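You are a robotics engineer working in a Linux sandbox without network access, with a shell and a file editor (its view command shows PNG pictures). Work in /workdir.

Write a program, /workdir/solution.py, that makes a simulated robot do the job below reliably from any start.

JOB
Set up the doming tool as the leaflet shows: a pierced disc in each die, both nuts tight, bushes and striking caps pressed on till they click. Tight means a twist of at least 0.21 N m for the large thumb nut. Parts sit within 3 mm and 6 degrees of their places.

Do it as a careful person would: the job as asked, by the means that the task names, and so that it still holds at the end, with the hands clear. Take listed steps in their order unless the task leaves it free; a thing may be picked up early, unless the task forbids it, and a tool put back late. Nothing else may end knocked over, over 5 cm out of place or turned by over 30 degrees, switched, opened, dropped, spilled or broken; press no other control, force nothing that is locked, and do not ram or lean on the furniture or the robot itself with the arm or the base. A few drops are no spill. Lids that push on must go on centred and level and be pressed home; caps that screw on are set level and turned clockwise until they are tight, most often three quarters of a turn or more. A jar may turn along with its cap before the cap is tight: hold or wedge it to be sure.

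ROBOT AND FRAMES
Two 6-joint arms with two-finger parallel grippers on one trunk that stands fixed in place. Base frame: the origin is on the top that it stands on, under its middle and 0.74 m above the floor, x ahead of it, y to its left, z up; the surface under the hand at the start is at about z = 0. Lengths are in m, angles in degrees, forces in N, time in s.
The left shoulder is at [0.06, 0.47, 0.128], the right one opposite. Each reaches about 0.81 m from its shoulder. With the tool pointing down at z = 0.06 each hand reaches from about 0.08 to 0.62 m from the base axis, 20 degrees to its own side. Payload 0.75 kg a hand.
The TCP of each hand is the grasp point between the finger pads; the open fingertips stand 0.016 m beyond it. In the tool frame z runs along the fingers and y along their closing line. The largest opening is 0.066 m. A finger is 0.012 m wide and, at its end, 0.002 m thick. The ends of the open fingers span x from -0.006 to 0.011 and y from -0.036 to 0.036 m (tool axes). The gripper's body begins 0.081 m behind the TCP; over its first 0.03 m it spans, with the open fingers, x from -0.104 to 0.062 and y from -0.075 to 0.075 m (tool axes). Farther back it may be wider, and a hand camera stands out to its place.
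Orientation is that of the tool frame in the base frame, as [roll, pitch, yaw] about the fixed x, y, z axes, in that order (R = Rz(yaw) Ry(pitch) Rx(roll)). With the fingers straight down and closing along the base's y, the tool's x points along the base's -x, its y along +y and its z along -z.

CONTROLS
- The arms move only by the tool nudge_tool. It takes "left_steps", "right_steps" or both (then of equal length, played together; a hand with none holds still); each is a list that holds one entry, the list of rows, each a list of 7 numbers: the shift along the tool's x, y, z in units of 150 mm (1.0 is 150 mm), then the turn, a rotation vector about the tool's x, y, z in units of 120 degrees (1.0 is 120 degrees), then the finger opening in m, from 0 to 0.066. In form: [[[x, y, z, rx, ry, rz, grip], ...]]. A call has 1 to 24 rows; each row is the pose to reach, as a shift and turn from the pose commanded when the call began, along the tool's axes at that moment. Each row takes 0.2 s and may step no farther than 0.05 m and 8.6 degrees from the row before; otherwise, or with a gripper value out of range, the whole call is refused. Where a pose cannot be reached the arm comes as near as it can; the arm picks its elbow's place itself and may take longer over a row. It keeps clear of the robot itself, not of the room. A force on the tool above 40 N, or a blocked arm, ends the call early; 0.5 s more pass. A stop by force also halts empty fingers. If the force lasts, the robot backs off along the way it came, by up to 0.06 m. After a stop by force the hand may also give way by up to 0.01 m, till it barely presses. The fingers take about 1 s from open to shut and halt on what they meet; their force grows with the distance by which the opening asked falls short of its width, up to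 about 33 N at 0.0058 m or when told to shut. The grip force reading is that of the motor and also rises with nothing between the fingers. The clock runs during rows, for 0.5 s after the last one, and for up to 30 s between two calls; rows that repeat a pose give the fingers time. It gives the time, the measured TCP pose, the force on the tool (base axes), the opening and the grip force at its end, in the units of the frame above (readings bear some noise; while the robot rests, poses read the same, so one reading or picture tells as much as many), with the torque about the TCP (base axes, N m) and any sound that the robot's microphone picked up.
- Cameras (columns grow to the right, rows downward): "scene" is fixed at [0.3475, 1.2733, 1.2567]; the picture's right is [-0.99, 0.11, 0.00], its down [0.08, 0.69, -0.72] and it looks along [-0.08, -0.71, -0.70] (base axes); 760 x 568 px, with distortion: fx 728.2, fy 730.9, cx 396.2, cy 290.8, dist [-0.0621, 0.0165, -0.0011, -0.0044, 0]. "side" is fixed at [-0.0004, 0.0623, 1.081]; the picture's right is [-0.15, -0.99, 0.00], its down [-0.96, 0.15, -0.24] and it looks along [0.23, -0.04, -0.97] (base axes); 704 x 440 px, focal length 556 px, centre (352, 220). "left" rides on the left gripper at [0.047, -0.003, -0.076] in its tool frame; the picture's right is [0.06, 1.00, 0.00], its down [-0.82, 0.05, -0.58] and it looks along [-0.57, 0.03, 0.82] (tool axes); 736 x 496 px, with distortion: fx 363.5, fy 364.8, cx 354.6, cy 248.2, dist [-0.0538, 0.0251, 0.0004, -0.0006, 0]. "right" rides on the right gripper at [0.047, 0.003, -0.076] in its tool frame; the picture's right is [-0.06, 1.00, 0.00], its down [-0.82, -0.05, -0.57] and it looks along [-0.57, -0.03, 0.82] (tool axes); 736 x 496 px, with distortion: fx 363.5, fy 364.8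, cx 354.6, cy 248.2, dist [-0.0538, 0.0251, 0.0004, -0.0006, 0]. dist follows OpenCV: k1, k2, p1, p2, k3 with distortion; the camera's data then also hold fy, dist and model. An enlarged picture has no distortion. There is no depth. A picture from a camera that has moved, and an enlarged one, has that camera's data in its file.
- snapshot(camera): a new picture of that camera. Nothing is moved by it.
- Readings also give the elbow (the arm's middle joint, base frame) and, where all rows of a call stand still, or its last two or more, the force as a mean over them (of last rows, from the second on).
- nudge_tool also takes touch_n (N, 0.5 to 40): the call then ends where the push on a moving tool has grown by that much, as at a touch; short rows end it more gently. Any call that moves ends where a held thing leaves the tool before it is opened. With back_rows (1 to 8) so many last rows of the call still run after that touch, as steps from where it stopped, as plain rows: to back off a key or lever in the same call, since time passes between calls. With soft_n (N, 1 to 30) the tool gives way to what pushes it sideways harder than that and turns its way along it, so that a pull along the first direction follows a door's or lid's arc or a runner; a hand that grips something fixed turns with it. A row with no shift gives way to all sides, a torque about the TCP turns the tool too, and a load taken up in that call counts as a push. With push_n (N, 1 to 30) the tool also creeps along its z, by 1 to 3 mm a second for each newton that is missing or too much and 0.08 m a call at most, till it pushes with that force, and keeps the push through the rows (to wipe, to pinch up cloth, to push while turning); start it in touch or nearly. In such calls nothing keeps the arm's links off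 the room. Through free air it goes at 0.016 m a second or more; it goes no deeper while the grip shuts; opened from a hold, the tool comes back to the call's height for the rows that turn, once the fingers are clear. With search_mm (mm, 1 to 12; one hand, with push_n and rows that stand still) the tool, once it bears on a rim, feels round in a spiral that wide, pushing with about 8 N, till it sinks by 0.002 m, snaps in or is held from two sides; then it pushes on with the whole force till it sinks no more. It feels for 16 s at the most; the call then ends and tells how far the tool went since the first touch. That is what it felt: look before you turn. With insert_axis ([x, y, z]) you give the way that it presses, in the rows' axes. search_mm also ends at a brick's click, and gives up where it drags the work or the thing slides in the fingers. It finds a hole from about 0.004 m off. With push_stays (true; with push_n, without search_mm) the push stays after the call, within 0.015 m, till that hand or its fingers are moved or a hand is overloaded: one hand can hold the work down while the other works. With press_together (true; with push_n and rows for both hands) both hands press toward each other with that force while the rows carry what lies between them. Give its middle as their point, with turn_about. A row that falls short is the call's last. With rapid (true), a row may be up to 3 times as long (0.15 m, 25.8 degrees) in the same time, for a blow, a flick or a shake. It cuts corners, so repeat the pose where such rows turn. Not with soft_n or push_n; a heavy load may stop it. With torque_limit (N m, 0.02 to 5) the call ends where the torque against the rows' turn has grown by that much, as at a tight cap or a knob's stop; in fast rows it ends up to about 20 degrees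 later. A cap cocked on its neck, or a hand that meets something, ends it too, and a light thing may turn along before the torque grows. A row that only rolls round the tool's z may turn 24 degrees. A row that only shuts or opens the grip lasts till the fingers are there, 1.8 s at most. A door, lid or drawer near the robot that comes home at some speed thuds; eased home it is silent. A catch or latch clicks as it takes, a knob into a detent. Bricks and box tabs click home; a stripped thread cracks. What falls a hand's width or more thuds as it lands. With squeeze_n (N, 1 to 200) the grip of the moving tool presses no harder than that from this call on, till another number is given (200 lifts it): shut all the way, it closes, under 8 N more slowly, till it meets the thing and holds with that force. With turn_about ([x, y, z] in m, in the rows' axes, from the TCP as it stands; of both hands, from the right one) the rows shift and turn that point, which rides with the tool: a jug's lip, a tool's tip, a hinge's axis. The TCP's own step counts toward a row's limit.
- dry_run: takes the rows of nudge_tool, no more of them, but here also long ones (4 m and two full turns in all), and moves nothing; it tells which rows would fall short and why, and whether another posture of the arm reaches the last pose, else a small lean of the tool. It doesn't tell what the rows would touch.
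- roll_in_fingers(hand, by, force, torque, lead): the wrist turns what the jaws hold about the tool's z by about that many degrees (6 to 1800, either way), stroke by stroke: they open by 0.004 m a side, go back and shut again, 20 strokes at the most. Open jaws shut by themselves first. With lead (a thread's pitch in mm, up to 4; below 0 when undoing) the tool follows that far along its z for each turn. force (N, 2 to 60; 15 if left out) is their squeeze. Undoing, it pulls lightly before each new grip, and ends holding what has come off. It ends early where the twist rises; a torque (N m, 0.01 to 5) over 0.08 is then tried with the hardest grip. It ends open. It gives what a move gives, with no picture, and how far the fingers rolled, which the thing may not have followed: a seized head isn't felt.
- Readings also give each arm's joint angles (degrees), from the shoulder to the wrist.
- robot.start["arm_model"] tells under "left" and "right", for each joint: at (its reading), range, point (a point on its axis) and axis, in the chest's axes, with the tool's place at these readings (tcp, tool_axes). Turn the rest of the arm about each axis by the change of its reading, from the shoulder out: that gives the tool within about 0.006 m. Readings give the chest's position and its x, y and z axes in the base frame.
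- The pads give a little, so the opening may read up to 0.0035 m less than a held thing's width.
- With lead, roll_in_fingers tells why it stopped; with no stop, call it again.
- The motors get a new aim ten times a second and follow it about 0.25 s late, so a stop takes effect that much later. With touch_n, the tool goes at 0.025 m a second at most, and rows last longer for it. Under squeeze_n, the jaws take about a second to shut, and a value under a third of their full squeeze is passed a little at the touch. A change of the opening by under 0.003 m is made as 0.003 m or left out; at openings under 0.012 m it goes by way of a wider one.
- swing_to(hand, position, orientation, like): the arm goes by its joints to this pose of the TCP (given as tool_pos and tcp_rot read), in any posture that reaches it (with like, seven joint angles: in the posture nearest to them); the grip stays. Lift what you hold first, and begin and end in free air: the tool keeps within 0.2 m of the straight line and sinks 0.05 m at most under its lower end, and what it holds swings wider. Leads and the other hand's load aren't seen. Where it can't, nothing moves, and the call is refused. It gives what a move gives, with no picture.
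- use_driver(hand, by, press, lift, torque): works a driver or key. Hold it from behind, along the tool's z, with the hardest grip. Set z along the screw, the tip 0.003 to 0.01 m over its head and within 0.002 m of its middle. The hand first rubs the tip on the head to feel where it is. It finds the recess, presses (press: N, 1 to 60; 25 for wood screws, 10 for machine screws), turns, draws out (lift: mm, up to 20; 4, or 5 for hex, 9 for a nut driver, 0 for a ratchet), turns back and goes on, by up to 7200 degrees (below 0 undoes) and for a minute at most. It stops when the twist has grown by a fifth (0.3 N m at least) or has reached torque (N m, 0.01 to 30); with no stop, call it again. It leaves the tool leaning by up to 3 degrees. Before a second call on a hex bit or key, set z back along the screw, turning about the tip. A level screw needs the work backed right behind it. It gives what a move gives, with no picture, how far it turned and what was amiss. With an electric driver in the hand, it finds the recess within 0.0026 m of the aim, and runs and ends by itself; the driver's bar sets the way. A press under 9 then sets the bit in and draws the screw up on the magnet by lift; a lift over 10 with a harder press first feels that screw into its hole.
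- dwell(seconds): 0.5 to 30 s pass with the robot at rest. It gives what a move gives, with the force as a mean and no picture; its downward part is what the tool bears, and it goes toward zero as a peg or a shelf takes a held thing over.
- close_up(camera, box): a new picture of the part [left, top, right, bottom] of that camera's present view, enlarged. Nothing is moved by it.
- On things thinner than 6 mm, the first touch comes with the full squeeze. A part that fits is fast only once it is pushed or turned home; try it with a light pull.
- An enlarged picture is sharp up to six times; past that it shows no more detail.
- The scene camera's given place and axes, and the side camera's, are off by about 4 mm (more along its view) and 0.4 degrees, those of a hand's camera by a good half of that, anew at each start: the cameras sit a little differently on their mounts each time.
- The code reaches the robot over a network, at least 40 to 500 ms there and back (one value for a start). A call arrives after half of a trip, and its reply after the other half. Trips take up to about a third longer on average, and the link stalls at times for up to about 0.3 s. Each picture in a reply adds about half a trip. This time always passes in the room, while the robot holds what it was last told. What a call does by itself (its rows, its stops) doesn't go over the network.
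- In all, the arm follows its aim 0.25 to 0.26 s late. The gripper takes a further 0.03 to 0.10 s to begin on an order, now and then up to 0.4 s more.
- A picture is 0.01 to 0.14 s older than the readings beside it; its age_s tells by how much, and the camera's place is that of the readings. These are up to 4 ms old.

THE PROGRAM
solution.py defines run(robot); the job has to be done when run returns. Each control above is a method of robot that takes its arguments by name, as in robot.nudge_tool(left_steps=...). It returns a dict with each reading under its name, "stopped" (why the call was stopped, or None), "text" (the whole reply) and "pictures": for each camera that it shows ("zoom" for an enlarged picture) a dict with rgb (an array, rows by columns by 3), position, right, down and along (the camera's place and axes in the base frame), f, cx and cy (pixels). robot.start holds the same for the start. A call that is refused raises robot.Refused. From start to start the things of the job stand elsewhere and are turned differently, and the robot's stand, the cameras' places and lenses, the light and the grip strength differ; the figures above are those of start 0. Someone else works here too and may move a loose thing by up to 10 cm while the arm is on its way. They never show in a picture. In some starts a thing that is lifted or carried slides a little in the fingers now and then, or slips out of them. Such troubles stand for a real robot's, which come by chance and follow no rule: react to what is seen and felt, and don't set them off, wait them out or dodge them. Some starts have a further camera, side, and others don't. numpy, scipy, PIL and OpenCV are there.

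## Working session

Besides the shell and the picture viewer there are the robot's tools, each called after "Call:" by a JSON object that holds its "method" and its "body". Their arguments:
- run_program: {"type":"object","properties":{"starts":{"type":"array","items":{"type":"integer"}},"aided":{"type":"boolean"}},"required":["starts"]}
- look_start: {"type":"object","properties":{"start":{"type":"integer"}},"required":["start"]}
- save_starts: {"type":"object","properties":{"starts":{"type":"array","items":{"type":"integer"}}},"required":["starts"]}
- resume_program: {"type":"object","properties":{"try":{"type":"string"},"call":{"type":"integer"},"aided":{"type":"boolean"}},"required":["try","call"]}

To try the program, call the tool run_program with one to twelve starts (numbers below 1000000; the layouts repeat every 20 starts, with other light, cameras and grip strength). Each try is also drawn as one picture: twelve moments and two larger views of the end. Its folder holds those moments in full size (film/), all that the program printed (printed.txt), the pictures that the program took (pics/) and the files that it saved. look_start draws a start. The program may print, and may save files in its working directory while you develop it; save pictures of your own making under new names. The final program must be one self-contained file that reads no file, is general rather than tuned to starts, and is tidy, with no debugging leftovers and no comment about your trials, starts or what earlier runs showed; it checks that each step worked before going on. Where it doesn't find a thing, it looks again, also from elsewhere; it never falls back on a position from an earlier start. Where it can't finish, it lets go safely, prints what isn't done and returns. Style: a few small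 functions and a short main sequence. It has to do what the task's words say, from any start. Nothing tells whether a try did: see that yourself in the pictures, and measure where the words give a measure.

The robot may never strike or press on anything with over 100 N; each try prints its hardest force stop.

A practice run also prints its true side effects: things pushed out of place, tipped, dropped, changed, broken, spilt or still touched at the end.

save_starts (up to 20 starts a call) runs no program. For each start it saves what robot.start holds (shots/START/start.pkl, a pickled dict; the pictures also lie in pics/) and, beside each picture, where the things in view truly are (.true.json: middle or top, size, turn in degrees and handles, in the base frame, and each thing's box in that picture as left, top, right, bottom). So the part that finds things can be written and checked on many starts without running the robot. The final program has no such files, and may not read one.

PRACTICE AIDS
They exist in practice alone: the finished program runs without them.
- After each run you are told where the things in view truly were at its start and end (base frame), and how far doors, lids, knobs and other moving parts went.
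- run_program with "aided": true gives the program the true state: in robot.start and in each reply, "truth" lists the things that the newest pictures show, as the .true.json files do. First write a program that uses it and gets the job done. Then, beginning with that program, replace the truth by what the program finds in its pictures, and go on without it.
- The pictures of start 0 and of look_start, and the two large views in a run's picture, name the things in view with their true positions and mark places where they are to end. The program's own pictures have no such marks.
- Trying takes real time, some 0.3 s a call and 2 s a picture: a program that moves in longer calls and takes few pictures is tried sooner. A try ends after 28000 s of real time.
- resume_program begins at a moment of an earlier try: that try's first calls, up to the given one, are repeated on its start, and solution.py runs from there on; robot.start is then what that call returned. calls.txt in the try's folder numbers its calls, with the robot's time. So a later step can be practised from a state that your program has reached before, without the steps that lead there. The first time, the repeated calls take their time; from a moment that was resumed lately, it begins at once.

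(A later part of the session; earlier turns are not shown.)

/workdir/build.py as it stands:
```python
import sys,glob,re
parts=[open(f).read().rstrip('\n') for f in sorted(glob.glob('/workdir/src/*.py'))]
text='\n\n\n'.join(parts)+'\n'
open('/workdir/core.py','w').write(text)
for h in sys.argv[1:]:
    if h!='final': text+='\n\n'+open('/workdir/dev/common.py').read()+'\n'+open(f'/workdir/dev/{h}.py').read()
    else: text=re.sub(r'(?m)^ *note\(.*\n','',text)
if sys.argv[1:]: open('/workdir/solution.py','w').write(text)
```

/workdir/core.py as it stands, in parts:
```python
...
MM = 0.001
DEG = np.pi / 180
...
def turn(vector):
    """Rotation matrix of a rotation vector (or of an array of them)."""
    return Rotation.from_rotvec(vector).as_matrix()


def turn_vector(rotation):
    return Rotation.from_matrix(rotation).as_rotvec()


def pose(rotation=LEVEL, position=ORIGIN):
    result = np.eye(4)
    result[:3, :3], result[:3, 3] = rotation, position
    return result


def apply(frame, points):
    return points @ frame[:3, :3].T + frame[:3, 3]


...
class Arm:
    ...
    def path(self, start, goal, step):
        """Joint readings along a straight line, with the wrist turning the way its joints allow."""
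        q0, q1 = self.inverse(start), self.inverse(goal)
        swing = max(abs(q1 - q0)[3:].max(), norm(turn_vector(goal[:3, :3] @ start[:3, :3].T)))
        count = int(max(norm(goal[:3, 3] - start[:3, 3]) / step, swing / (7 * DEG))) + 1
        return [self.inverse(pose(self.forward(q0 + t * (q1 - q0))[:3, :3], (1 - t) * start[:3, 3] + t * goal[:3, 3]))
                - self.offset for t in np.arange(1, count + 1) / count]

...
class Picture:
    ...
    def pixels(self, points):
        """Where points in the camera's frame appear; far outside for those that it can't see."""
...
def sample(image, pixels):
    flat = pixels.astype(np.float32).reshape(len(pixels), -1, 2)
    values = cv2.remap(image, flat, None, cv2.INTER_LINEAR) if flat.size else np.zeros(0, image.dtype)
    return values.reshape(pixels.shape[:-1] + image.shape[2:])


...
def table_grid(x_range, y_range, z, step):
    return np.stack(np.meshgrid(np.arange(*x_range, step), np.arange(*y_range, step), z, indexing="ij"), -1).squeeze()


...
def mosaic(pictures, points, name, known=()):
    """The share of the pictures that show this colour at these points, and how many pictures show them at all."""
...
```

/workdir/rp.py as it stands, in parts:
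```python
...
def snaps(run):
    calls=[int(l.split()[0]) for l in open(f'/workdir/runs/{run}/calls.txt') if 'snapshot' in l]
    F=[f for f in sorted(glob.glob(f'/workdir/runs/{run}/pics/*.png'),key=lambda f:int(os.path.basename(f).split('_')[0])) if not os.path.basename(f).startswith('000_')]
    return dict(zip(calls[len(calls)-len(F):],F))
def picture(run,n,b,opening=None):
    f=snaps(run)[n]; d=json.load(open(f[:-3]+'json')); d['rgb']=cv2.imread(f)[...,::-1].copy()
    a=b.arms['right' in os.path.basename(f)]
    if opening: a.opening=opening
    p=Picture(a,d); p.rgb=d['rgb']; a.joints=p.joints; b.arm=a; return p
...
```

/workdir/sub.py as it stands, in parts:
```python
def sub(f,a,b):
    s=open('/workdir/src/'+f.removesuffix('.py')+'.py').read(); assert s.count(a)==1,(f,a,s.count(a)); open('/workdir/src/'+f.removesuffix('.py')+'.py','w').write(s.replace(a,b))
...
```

```bash
cd /workdir; cat src/40_vision.py src/50_calibrate.py; cat rp.py
```

```text
# ---------------------------------------------------------------- pictures

class Picture:
    """A picture of a hand camera, as log brightness and two log colour ratios."""

    def __init__(self, arm, data):
        self.arm, self.opening = arm, arm.opening
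        self.joints = arm.inverse(camera_pose(data) @ inv(arm.given_mount))
        self.focal = np.float32([data["f"], data.get("fy", data["f"])])
        self.centre = np.float32([data["cx"], data["cy"]]) - 0.5
        self.lens = data.get("dist", np.zeros(5))
        red, green, blue = cv2.split(np.log(cv2.GaussianBlur(data["rgb"].astype(np.float32), (0, 0), 0.8) + 6))
        self.image = cv2.merge([(red + green + blue) / 3, 2.5 * (red - green), 2 * (blue - green)])
        self.place_camera()
        self.mask_fingers()

    def place_camera(self):
        self.camera = self.arm.forward(self.joints + self.arm.offset) @ self.arm.mount

    @cached_property
    def edge_tensor(self):
        """For each pixel, the strength and direction of the edge there."""
        smooth = cv2.GaussianBlur(self.image, (0, 0), 1.2)
        gx, gy = cv2.Sobel(smooth, -1, 1, 0) / 8, cv2.Sobel(smooth, -1, 0, 1) / 8
        xx, xy, yy = (cv2.transform(bands, np.ones((1, 3))) for bands in (gx * gx, gx * gy, gy * gy))
        return cv2.merge([xx, xy, yy]) * (self.clear / (xx + yy + 0.035 ** 2))[..., None]

    def mask_fingers(self):
        self.clear = np.zeros(self.image.shape[:2], np.uint8)
        self.clear[1:-1, 1:-1] = 1
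        for finger in (half for shadow in FINGER_SHADOWS for half in both_fingers(shadow, self.opening)):
            corners = apply(inv(self.arm.mount), finger * MM)
            pixels = corners[:, :2] / corners[:, 2:] * self.focal + self.centre
            cv2.fillConvexPoly(self.clear, cv2.convexHull(pixels.astype(np.int32)), 0)
        self.clear = cv2.erode(self.clear, np.ones((7, 7)))

    def unmasked(self):
        """This picture for what lies between the fingers, and so can't be hidden by them."""
        picture = copy(self)
        picture.clear = np.pad(np.ones_like(self.clear[4:-4, 4:-4]), 4)
        vars(picture).pop("edge_tensor", None)
        return picture

    def without(self, things):
        """The mask of the pixels that show neither the fingers nor these things."""
        clear = self.clear.copy()
        for frame, length, width, height, radius in (body for thing in things for body in thing.solid):
            ring = round_edge(0, radius + MM, 0, (0, 0))[0]
            rim = ring + np.sign(ring) * [length, width, 0]
            corners = apply(inv(self.camera) @ frame, np.vstack([rim - height * Z, rim + height * Z]))
            if corners[:, 2].min() > 0:
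                cv2.fillConvexPoly(clear, cv2.convexHull(self.pixels(corners).astype(np.int32)), 0)
        return clear

    def pixels(self, points):
        """Where points in the camera's frame appear; far outside for those that it can't see."""
        depth = np.maximum(points[..., 2], 1e-3)
        a, b = np.clip(points[..., 0] / depth, -1.5, 1.5), np.clip(points[..., 1] / depth, -1.5, 1.5)
        k1, k2, p1, p2, _ = map(float, self.lens)
        square = a * a + b * b
        gain = 1 + square * (k1 + k2 * square) + 2 * (p1 * b + p2 * a)
        return np.stack([a * gain + p2 * square, b * gain + p1 * square], -1) * self.focal + self.centre

    def in_view(self, points, others=()):
        """Which of these world points the picture shows, past the fingers and these other things."""
        seen = sample(self.clear, self.pixels(apply(inv(self.camera), points))) > 0
        seen[seen] = ~hidden(self.camera[:3, 3], points[seen], others)
        return seen

    def nearness(self, point):
        """How well the picture shows the surroundings of this point."""
        return self.in_view(point + box_of_shifts(20, 10)).mean() / norm(point - self.camera[:3, 3])

    def outline(self, shape, frame, others=()):
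        """The edge points, with their directions, that a shape at this pose shows; in the shape's frame."""
        points, tangents = shape.outline(apply(inv(frame), self.camera[:3, 3]))
        seen = self.in_view(apply(frame, points), others)
        return points[seen], tangents[seen]

    def find_edges(self, points, tangents, reach, image=None):
        """Near each point (camera frame), the likeliest edge across its tangent: pixel, normal and strength."""
        pixels = self.pixels(points)
        along = unit(self.pixels(points + 1e-4 * tangents) - pixels)
        normal = along[:, ::-1] * [-1, 1]
        steps = np.arange(-1.5 * reach - 1, 1.5 * reach + 1.1, 0.5)
        line = pixels[:, None] + steps[:, None] * normal[:, None]
        profile = sum(sample(self.image if image is None else image, line + side * along[:, None])
                      for side in (-1.5, 0, 1.5)) / 3
        slope = norm(np.atleast_3d(profile[:, 2:] - profile[:, :-2]), axis=-1)
        before, at, after = slope[:, :-2], slope[:, 1:-1], slope[:, 2:]
        strength = (at / (at + 0.06)) ** 2 * (at >= after) * (at > before)
        strength *= sample(self.clear, line[:, 2:-2])
        peak = np.arange(len(points)), (strength * np.exp(-0.5 * (steps[2:-2] / reach) ** 2)).argmax(1)
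        fine = np.clip((before - after)[peak] / np.minimum((before - 2 * at + after)[peak], -1e-9), -1, 1)
        return pixels + (steps[2:-2][peak[1]] + fine / 4)[:, None] * normal, normal, strength[peak]

    def edge_score(self, points, tangents, shifts):
        """How many of the points (camera frame) lie on a matching edge, for each shift of them all."""
        a, b = unit(self.pixels(points + 1e-4 * tangents) - self.pixels(points)).T
        weights = np.c_[b * b - a * a / 2, -3 * a * b, a * a - b * b / 2].astype(np.float32)
        values = sample(self.edge_tensor, self.pixels(np.float32(shifts)[:, None] + np.float32(points)))
        return values.reshape(len(shifts), -1) @ weights.ravel()


def sample(image, pixels):
    flat = pixels.astype(np.float32).reshape(len(pixels), -1, 2)
    values = cv2.remap(image, flat, None, cv2.INTER_LINEAR) if flat.size else np.zeros(0, image.dtype)
    return values.reshape(pixels.shape[:-1] + image.shape[2:])


def refine(sights, frames, size, reaches, images=None):
    """Fit unknowns x (in units of their expected spread) to the edges in pictures.

    sights: (picture, points, tangents); frames(x): for each sight the pose of its points in the camera's frame.
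    Returns x and, for each sight, how well each point lies on an edge."""
    x = np.zeros(size)
    start = frames(x)
    rates = np.array([[np.r_[b[:3, 3] - a[:3, 3], turn_vector(b[:3, :3] @ a[:3, :3].T)] / 0.01
                       for a, b in zip(start, frames(0.01 * e))] for e in np.eye(size)]).transpose(1, 2, 0)
    for reach in reaches:
        found = [picture.find_edges(apply(frame, points), tangents @ frame[:3, :3].T, reach, images and images[picture])
                 for (picture, points, tangents), frame in zip(sights, frames(x))]
        for _ in range(2):
            matrix, gradient, fits = np.eye(size), x.copy(), []
            for (picture, points, _), (edge, normal, strength), frame, rate in zip(sights, found, frames(x), rates):
                seen = apply(frame, points)
                error = ((picture.pixels(seen) - edge) * normal).sum(1)
                pull = np.c_[normal, -(normal * seen[:, :2]).sum(1) / seen[:, 2]] * picture.focal[0] / seen[:, 2:]
                rows = np.c_[pull, np.cross(seen - frame[:3, 3], pull)] @ rate
                weight = strength / (1 + (error / (0.4 * reach)) ** 2) ** 2 / max(1, 0.4 * reach) ** 2
                matrix += rows.T @ (weight[:, None] * rows)
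                gradient += rows.T @ (weight * error)
                fits.append(np.minimum(strength / 0.2, 1) * np.exp(-(error / 1.1) ** 4))
            x = x - np.linalg.solve(matrix, gradient)
    return x, fits


def scan(pictures, shape, frame, shifts, others=()):
    """The share of the shape's outline that lies on edges, for each of these world shifts of its pose."""
    total, count = np.zeros(len(shifts)), 20
    for picture in pictures:
        points, tangents = picture.outline(shape, frame, others)
        if len(points):
            view, thin = inv(picture.camera), slice(None, None, 1 + len(points) // 90)
            seen = view @ frame
            total += picture.edge_score(apply(seen, points[thin]), tangents[thin] @ seen[:3, :3].T,
                                        shifts @ view[:3, :3].T)
            count += len(points[thin])
    return total / count - 0.002 * norm(shifts, axis=1) / MM


def fit(pictures, shape, frame, doubt, others=(), reaches=(3, 2, 1.5)):
    """The shape's pose fitted to the pictures' edges, and the share of its outline that then lies on one.

    doubt: 6 x n, the twists about the shape's middle by which the pose may be off."""
    sights = [(picture, *picture.outline(shape, frame, others)) for picture in pictures]
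    sights = [sight for sight in sights if len(sight[1]) > 5]
    if not sights:
        return frame, 0.0
    views, centred = [inv(sight[0].camera) for sight in sights], frame @ pose(position=shape.middle)

    def placed(x):
        return nudged(centred, doubt @ x) @ pose(position=-shape.middle)

    x, fits = refine(sights, lambda x: [view @ placed(x) for view in views], doubt.shape[1], reaches)
    fits = np.concatenate(fits)
    return placed(x), fits.sum() / (len(fits) + 15)


def spread(shift, rise, lean, spin=0):
    """Expected errors of a pose: sideways and upward in mm, leaning and spinning in degrees."""
    return np.diag([shift * MM, shift * MM, rise * MM, lean * DEG, lean * DEG, spin * DEG])


def box_of_shifts(reach, step, rises=(0,)):
    side = np.arange(-reach, reach + step / 2, step)
    return np.stack(np.meshgrid(side, side, rises), -1).reshape(-1, 3) * MM
# ---------------------------------------------------------------- calibration

# Ranges of log brightness, log(R/G) and log(B/G), each relative to the table's.
COLOURS = {
    "left board": [(-0.7, 2), (0.18, 0.5), (-0.42, -0.04)],
    "bolster": [(-1.3, 0.5), (-0.02, 0.18), (0.07, 0.4)],
    "plate": [(-1.3, 2), (-0.2, 0.04), (0.12, 0.5)],
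    "die": [(-0.6, 2), (0.03, 0.2), (0.02, 0.22)],
    "disc": [(-0.6, 2), (0.05, 0.28), (-0.1, 0.2)],
    "sleeve": [(-3, 2), (0.74, 3), (-0.4, 0.3)],
    "nut": [(-1.2, 2), (0.03, 0.5), (-1.3, -0.3)],
    "bush": [(-1.5, 2), (0.42, 0.85), (-0.8, -0.24)],
    "cap": [(-1.2, 2), (0.03, 0.46), (-3, -0.42)],
}
COLOURS["right board"] = COLOURS["left board"]
COLOURS["washer"] = COLOURS["punch"] = COLOURS["die"]
FINGERTIP = np.array([4, 0, 16]) * MM
MOUNT_SPREAD = np.repeat([4 * MM, 0.25 * DEG], 3)
OFFSET_SPREAD = np.array([0.3, 1, 1, 4, 3, 4]) * DEG
FLAT_SPREAD = np.array([20 * MM, 20 * MM, 0.2 * MM, 0.05 * DEG, 0.05 * DEG, 8 * DEG])


def likeness(picture, colours, name):
    """How well pixel values of this picture fit a named colour, from 0 to 1."""
    values = (colours - picture.arm.table_colour) / np.float32([1, 2.5, 2])
    low, high = np.float32(COLOURS[name]).T
    inside = np.minimum(values - low, high - values) / np.float32([0.2, 0.05, 0.05])
    return np.clip(inside.min(-1) + 0.5, 0, 1)


def table_grid(x_range, y_range, z, step):
    return np.stack(np.meshgrid(np.arange(*x_range, step), np.arange(*y_range, step), z, indexing="ij"), -1).squeeze()


def learn_table_colour(arm, pictures):
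    """The table is the greenest large thing in view; all colours are judged against it."""
    grid, colours = table_grid((0.1, 0.44), (-0.6, 0.6), 0, 0.005), []
    for picture in pictures:
        pixels = picture.pixels(apply(inv(picture.camera), grid))
        colours.append(sample(picture.image, pixels)[sample(picture.clear, pixels) > 0])
    colours = np.vstack(colours)
    arm.table_colour = np.median(colours[abs(colours[:, 1] - np.percentile(colours[:, 1], 22)) < 0.1], axis=0)


def mosaic(pictures, points, name, known=()):
    """The share of the pictures that show this colour at these points, and how many pictures show them at all."""
    total = count = 0
    for picture in pictures:
        pixels = picture.pixels(apply(inv(picture.camera), points))
        clear = sample(picture.without(known), pixels)
        total = total + clear * likeness(picture, sample(picture.image, pixels), name)
        count = count + clear
    return total / np.maximum(count, 1), count


def find_slab(pictures, kind, y_range, headings, z=0.0):
    """Roughly where a large oblong thing lies, by its colour."""
    step, (length, width, height) = 0.004, SHAPES[kind].block[1] * [2, 2, 1]
    grid = table_grid((0.04, 0.56), (y_range[0] - 0.16, y_range[1] + 0.16), z + height, step)
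    share, count = mosaic(pictures, grid, kind)
    evidence = ((share - 0.4) * (count > 0)).astype(np.float32)
    a, b = np.mgrid[-38:39, -38:39] * step
    finds = []
    for heading in headings:
        along, across = a * np.cos(heading) + b * np.sin(heading), b * np.cos(heading) - a * np.sin(heading)
        beyond = np.maximum(abs(along) - length / 2, abs(across) - width / 2)
        score = cv2.filter2D(evidence, -1, np.float32(2 * (beyond < 0) - 1 * (beyond < 0.016)))[30:-30, 40:-40]
        spot = np.unravel_index(score.argmax(), score.shape)
        finds.append((score[spot], heading, *grid[30:-30, 40:-40][spot][:2]))
    _, heading, x, y = max(finds)
    return Thing(kind, pose(turn(heading * Z), [x, y, z]))


def calibrate_mount(arm, pictures):
    """Find where the hand camera truly sits, from the outline of its open fingers."""
    picture, opening = pictures[0], np.mean([each.opening for each in pictures])
    lines = [line for finger in both_fingers(FINGER_EDGE, opening) for line in zip(finger, finger[1:])]
    points, tangents, _ = Shape(lines=lines).edges
    blend = np.log(sum(np.exp(each.image[..., 0]) for each in pictures))
    dark = cv2.GaussianBlur(np.float32(blend < np.median(blend[picture.clear > 0]) - 0.55), (0, 0), 2)
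    picture.clear[:] = 1
    for image, reaches in (dark, (40, 24, 12, 6)), (blend, (3, 2, 1.5)):
        x, _ = refine([(picture, points, tangents)], lambda x: [inv(nudged(arm.mount, x * MOUNT_SPREAD))],
                      6, reaches, {picture: image})
        arm.mount = nudged(arm.mount, x * MOUNT_SPREAD)
    for each in pictures:
        each.place_camera()
        each.mask_fingers()


def calibrate_joints(pictures, landmarks, reaches, images=None):
    """Fit the joint offsets, the cameras' turn about the fingertips and the landmarks to all pictures at once.

    Returns the share of the landmarks' outlines that then lies on edges."""
    arms = list(dict.fromkeys(picture.arm for picture in pictures))
    before = [(arm.offset, arm.mount) for arm in arms], [thing.frame for thing in landmarks]
    sights = [(picture, *picture.outline(thing.shape, thing.frame, set(landmarks) - {thing}), thing)
              for picture in pictures for thing in landmarks]
    sights = [sight for sight in sights if len(sight[1]) > 15]
    if not sights:
        raise Setback("no landmark is in view")

    def place(x):
        for arm, (offset, mount), change in zip(arms, before[0], x[:9 * len(arms)].reshape(-1, 9)):
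            arm.offset = offset + change[:6] * OFFSET_SPREAD
            arm.mount = pose(turn(change[6:] * 0.1 * DEG), FINGERTIP) @ shifted(mount, -FINGERTIP)
        for thing, frame, change in zip(landmarks, before[1], x[9 * len(arms):].reshape(-1, 6)):
            thing.frame = nudged(frame, change * FLAT_SPREAD)
        for picture in pictures:
            picture.place_camera()
        return [inv(sight[0].camera) @ sight[3].frame for sight in sights]

    x, fits = refine([sight[:3] for sight in sights], place, 9 * len(arms) + 6 * len(landmarks), reaches, images)
    place(x)
    return np.concatenate(fits).mean()


def calibrate_arm(arm, pictures):
    """Calibrate one arm on the parts board before it and on the bolster, and return these two."""
    learn_table_colour(arm, pictures)
    calibrate_mount(arm, pictures)
    board = find_slab(pictures, arm.side + " board", np.sort(arm.sign * np.array([0.08, 0.48])),
                      np.arange(-12, 13, 3) * DEG)
    woods = {}
    for picture in pictures:
        wood = cv2.morphologyEx(likeness(picture, picture.image, board.kind), cv2.MORPH_CLOSE, np.ones((31, 31)))
        woods[picture] = cv2.GaussianBlur(cv2.morphologyEx(wood, cv2.MORPH_OPEN, np.ones((9, 9))), (0, 0), 2)
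    for reaches in (40, 30), (20, 12, 8):
        calibrate_joints(pictures, [board], reaches, woods)
    calibrate_joints(pictures, [board], (6, 4, 3))
    beside = board.frame[1, 3] - arm.sign * 0.275
    bolster = find_slab(pictures, "bolster", (beside - 0.09, beside + 0.09), np.arange(0, 180, 4) * DEG)
    for reaches in (10, 6), (4, 3):
        calibrate_joints(pictures, [board, bolster], reaches)
    return board, bolster


def join_arms(arms, landmarks, pictures):
    """Swing each arm, with what it has found, about its shoulder till both agree on the bolster's place."""
    (_, left), (_, right) = landmarks
    levers = [np.cross(Z, bolster.middle - arm.shoulder)[:2] for arm, (_, bolster) in zip(arms, landmarks)]
    swings = np.linalg.solve(np.array(levers).T * [1, -1], (right.middle - left.middle)[:2])
    for arm, things, swing in zip(arms, landmarks, swings):
        arm.offset = arm.offset + swing * np.eye(6)[0]
        for thing in things:
            thing.frame = pose(turn(swing * Z), arm.shoulder) @ shifted(thing.frame, -arm.shoulder)
    for picture in pictures:
        picture.place_camera()
from core import *
import pickle,glob,json,re,os
from devlib import crop,tiles,dots,draw,KIND
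def bench_of(st):
    b=Bench.__new__(Bench); b.arms=[]; b.held=b.grasp=None; b.tried=[]
    for d in st['arms']: a=Arm.__new__(Arm); a.__dict__=dict(d); b.arms.append(a)
    b.arm=b.arms[st['active']]
    for k in('fixed','loose','assembly'): setattr(b,k,[Thing(*t) for t in st[k]])
    if st.get('held'): b.held,b.grasp=Thing(*st['held']),st['grasp']
    return b
def snaps(run):
    calls=[int(l.split()[0]) for l in open(f'/workdir/runs/{run}/calls.txt') if 'snapshot' in l]
    F=[f for f in sorted(glob.glob(f'/workdir/runs/{run}/pics/*.png'),key=lambda f:int(os.path.basename(f).split('_')[0])) if not os.path.basename(f).startswith('000_')]
    return dict(zip(calls[len(calls)-len(F):],F))
def picture(run,n,b,opening=None):
    f=snaps(run)[n]; d=json.load(open(f[:-3]+'json')); d['rgb']=cv2.imread(f)[...,::-1].copy()
    a=b.arms['right' in os.path.basename(f)]
    if opening: a.opening=opening
    p=Picture(a,d); p.rgb=d['rgb']; a.joints=p.joints; b.arm=a; return p
def ck(run,n):
    f=[f for f in sorted(glob.glob(f'/workdir/runs/{run}/ck*.pkl')) if int(f[-8:-4])<=n][-1]
    return bench_of(pickle.load(open(f,'rb')))
def rectify(p,frame,half=0.026,size=380,z=0.0009):
    g=np.stack(np.meshgrid(np.linspace(-half,half,size),np.linspace(half,-half,size),[z]),-1)[:,:,0]
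    uv=p.pixels(apply(inv(p.camera)@frame,g)).astype(np.float32)
    return cv2.remap(p.rgb,uv,None,cv2.INTER_CUBIC)
```

```bash
cd /workdir; cat > t39.py <<'E'
from t30 import *
O=[]
for run in sorted(glob.glob('runs/051_*'))+sorted(glob.glob('runs/048_*'))[:6]:
    run=os.path.basename(run); S=sorted(snaps(run))[:14]
    b=ck(run,40); P=[picture(run,n,b) for n in S]
    mid=(b.fixed[0].frame[1,3]+b.fixed[1].frame[1,3])/2
    g=table_grid((b.far_edge-0.05,b.far_edge+0.12),(mid-0.3,mid+0.3),0,0.001)
    T=C=0
    for p in P:
        px=p.pixels(apply(inv(p.camera),g)); c=sample(p.clear,px); T=T+c[...,None]*sample(p.rgb.astype(np.float32),px); C=C+c
    o=(255*(T/np.maximum(C,1)[...,None]/255)**.7).astype(np.uint8); o[50,::4]=(255,0,0); o[100,::4]=(0,0,255)
    o=np.ascontiguousarray(o); cv2.putText(o,'%s far %.0f mid %.0f n%d'%(run,b.far_edge/MM,mid/MM,C[90,300]),(5,16),0,0.5,(255,255,0),1,cv2.LINE_AA); O.append(o[:170,:600])
while len(O)%3: O.append(np.zeros_like(O[0]))
cv2.imwrite('v/a.png',np.vstack([np.hstack(O[i:i+3]) for i in range(0,len(O),3)])[...,::-1])
E
python3 t39.py
```

```text
(no output)
```

View /workdir/v/a.png

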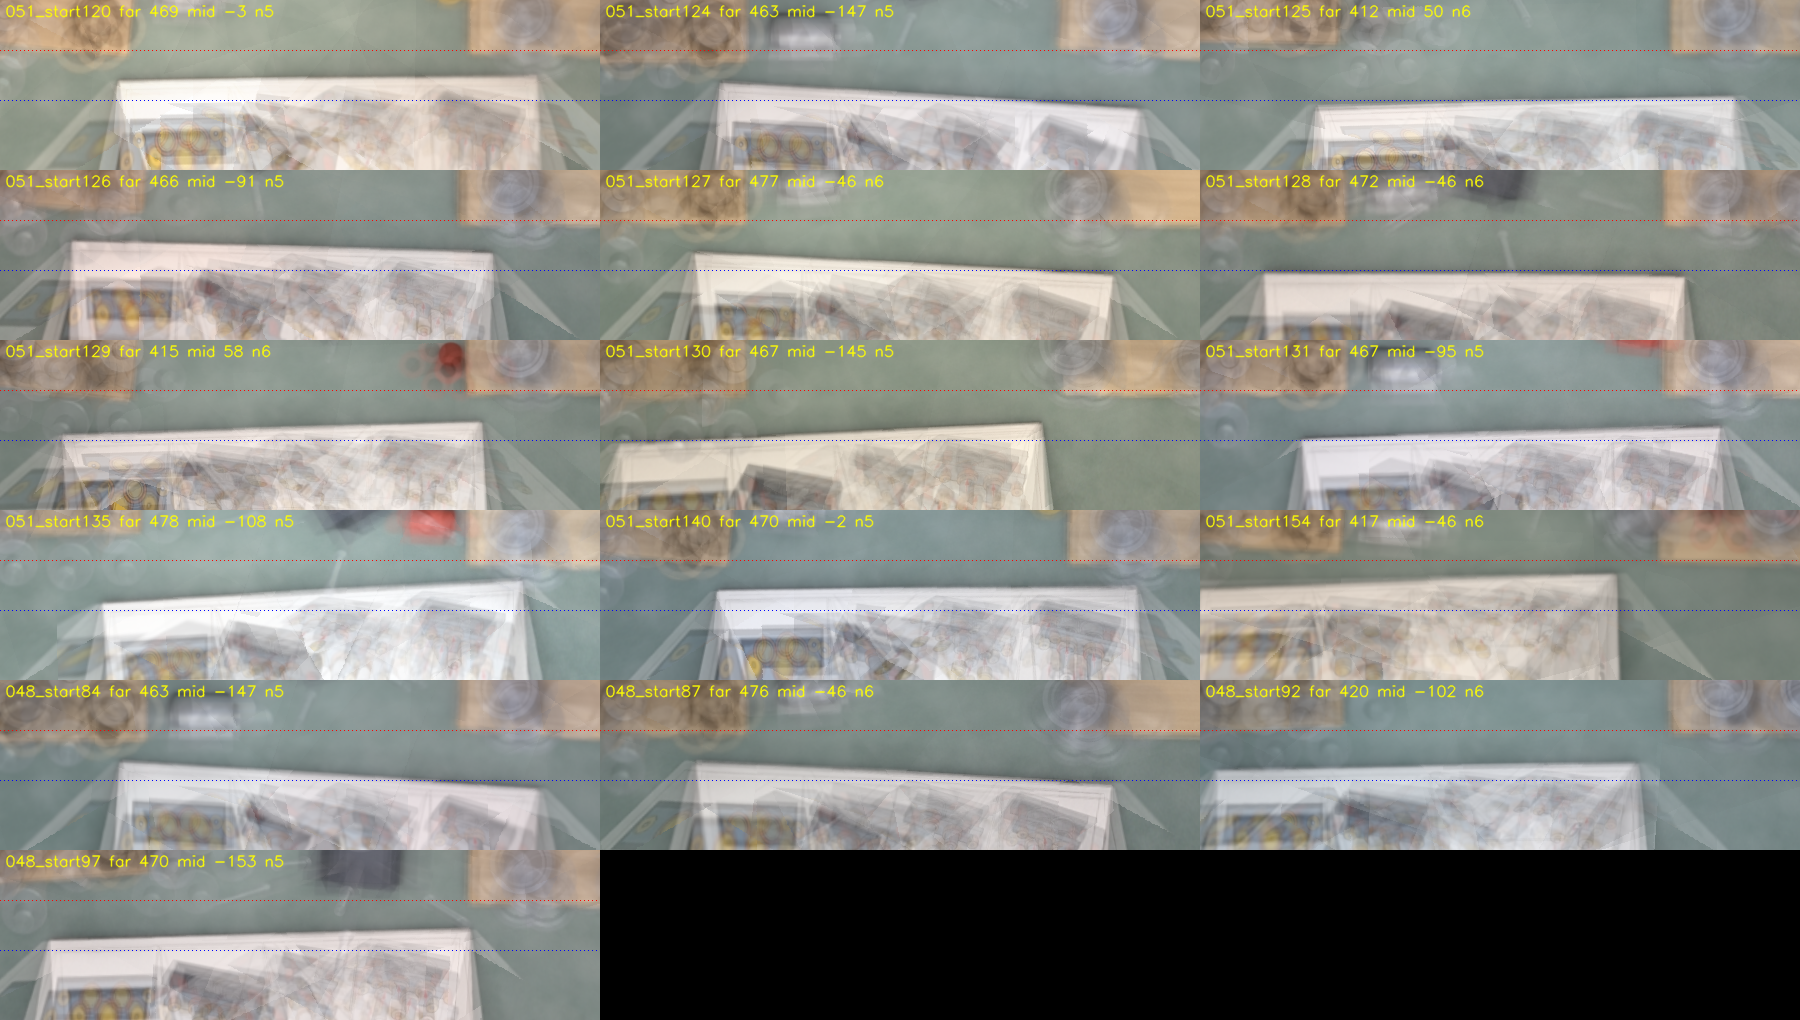

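```bash
cd /workdir; cp -r src old/src_h; cat sub.py; cat > e1.py <<'E'
from sub import *
sub('50_calibrate','''    "cap": [(-1.2, 2), (0.03, 0.46), (-3, -0.42)],
''','''    "cap": [(-1.2, 2), (0.03, 0.46), (-3, -0.42)],
    "paper": [(0.25, 3), (0, 0.3), (-0.15, 0.25)],
''')
sub('50_calibrate','''def calibrate_mount(arm, pictures):''','''def find_leaflet(pictures, nearest_place):
    """The pose of the leaflet's foot: the line at or beyond this place where the table gives way to paper."""
    lines = [pose(turn(heading * DEG * Z), nearest_place + shift * MM * X)
             for heading in np.arange(-7, 7.1, 0.5) for shift in range(0, 70, 2)]
    strip = table_grid((-0.0075, 0.008), (-0.21, 0.21), 0, 0.005).reshape(-1, 3)
    share, _ = mosaic(pictures, np.array([apply(line, strip) for line in lines]), "paper")
    contrast = share @ np.sign(strip[:, 0]) / len(strip)
    return lines[contrast.argmax()] if contrast.max() > 0.12 else pose(position=nearest_place)


def calibrate_mount(arm, pictures):''')
E
python3 e1.py; python3 build.py >/dev/null; cat > t39.py <<'E'
from t30 import *
import time
O=[]
for run in sorted(glob.glob('runs/051_*'))+sorted(glob.glob('runs/048_*'))+sorted(glob.glob('runs/047_*')):
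    run=os.path.basename(run); S=sorted(snaps(run))[:14]
    b=ck(run,40); P=[picture(run,n,b) for n in S]
    mid=(b.fixed[0].frame[1,3]+b.fixed[1].frame[1,3])/2
    t=time.time(); L=find_leaflet(P,np.array([b.far_edge+0.01,mid,0])); t=time.time()-t
    strip = table_grid((-0.0075, 0.008), (-0.21, 0.21), 0, 0.005).reshape(-1, 3)
    c=mosaic(P,apply(L,strip)[None],'paper')[0][0]@np.sign(strip[:,0])/len(strip)
    g=apply(L@pose(turn(-61*DEG*Y)),table_grid((-0.03,0.2),(-0.3,0.3),0,0.0015))
    T=C=0
    for p in P:
        px=p.pixels(apply(inv(p.camera),g)); c2=sample(p.clear,px); T=T+c2[...,None]*sample(p.rgb.astype(np.float32),px); C=C+c2
    o=(255*(T/np.maximum(C,1)[...,None]/255)**.7).astype(np.uint8); o[20,::4]=(255,0,0)
    o=np.ascontiguousarray(o[::-1,::-1]); cv2.putText(o,'%s %.0f %.1f c%.2f t%.1f'%(run,(L[0,3]-b.far_edge)/MM,turn_vector(L[:3,:3])[2]/DEG,c,t),(5,16),0,0.5,(255,0,0),1,cv2.LINE_AA); O.append(o[:153,:400])
while len(O)%5: O.append(np.zeros_like(O[0]))
cv2.imwrite('v/a.png',np.vstack([np.hstack(O[i:i+5]) for i in range(0,len(O),5)])[...,::-1])
E
python3 t39.py
```

```text
def sub(f,a,b):
    s=open('/workdir/src/'+f.removesuffix('.py')+'.py').read(); assert s.count(a)==1,(f,a,s.count(a)); open('/workdir/src/'+f.removesuffix('.py')+'.py','w').write(s.replace(a,b))
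def cut(f,a,b,new):
    s=open('/workdir/src/'+f.removesuffix('.py')+'.py').read(); i=s.index(a); j=s.index(b,i) if b else len(s); open('/workdir/src/'+f.removesuffix('.py')+'.py','w').write(s[:i]+new+s[j:])Traceback (most recent call last):
  File "/workdir/t39.py", line 6, in <module>
    b=ck(run,40); P=[picture(run,n,b) for n in S]
  File "/workdir/rp.py", line 21, in ck
    f=[f for f in sorted(glob.glob(f'/workdir/runs/{run}/ck*.pkl')) if int(f[-8:-4])<=n][-1]
      ~~~~~~~~~~~~~~~~~~~~~~~~~~~~~~~~~~~~~~~~~~~~~~~~~~~~~~~~~~~~~~~~~~~~~~~~~~~~~~~~~~^^^^
IndexError: list index out of range
```

View /workdir/v/a.png

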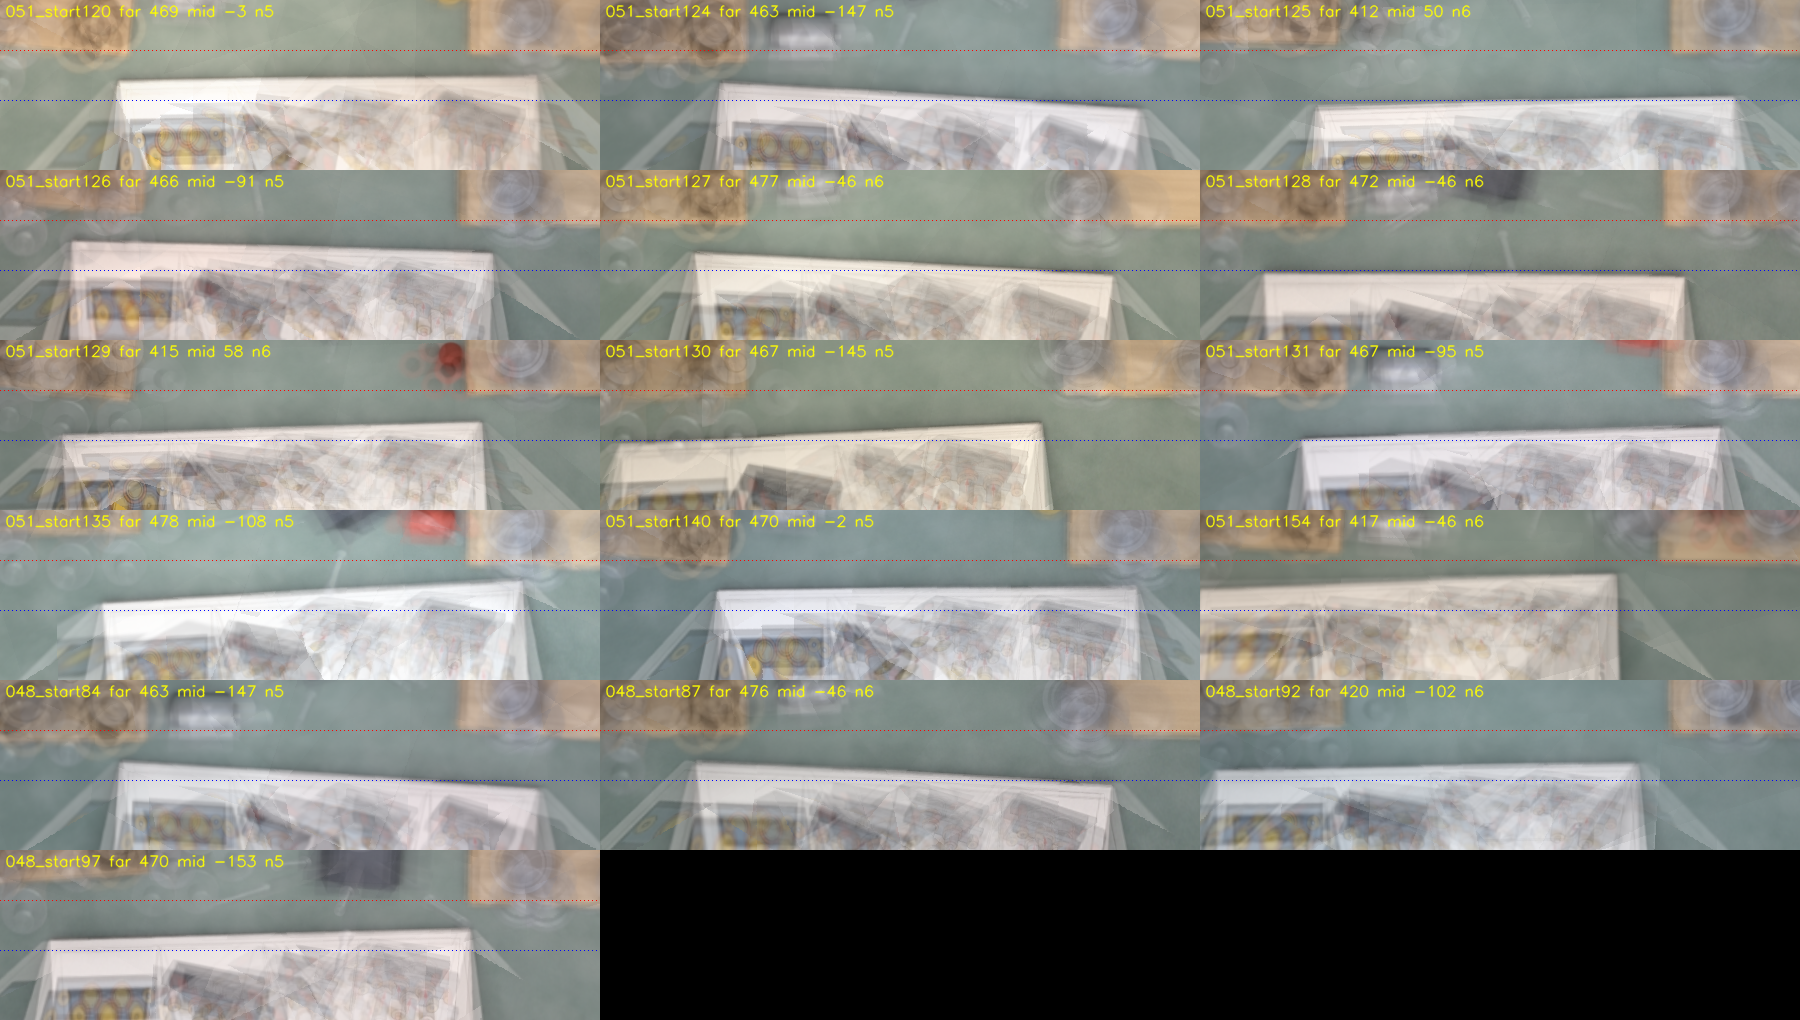

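```bash
cd /workdir; sed -i "s|^    run=os.path.basename(run); S=sorted|    if not glob.glob(run+'/ck003*.pkl'): continue\n    run=os.path.basename(run); S=sorted|" t39.py; python3 t39.py
```

```text
(no output)
```

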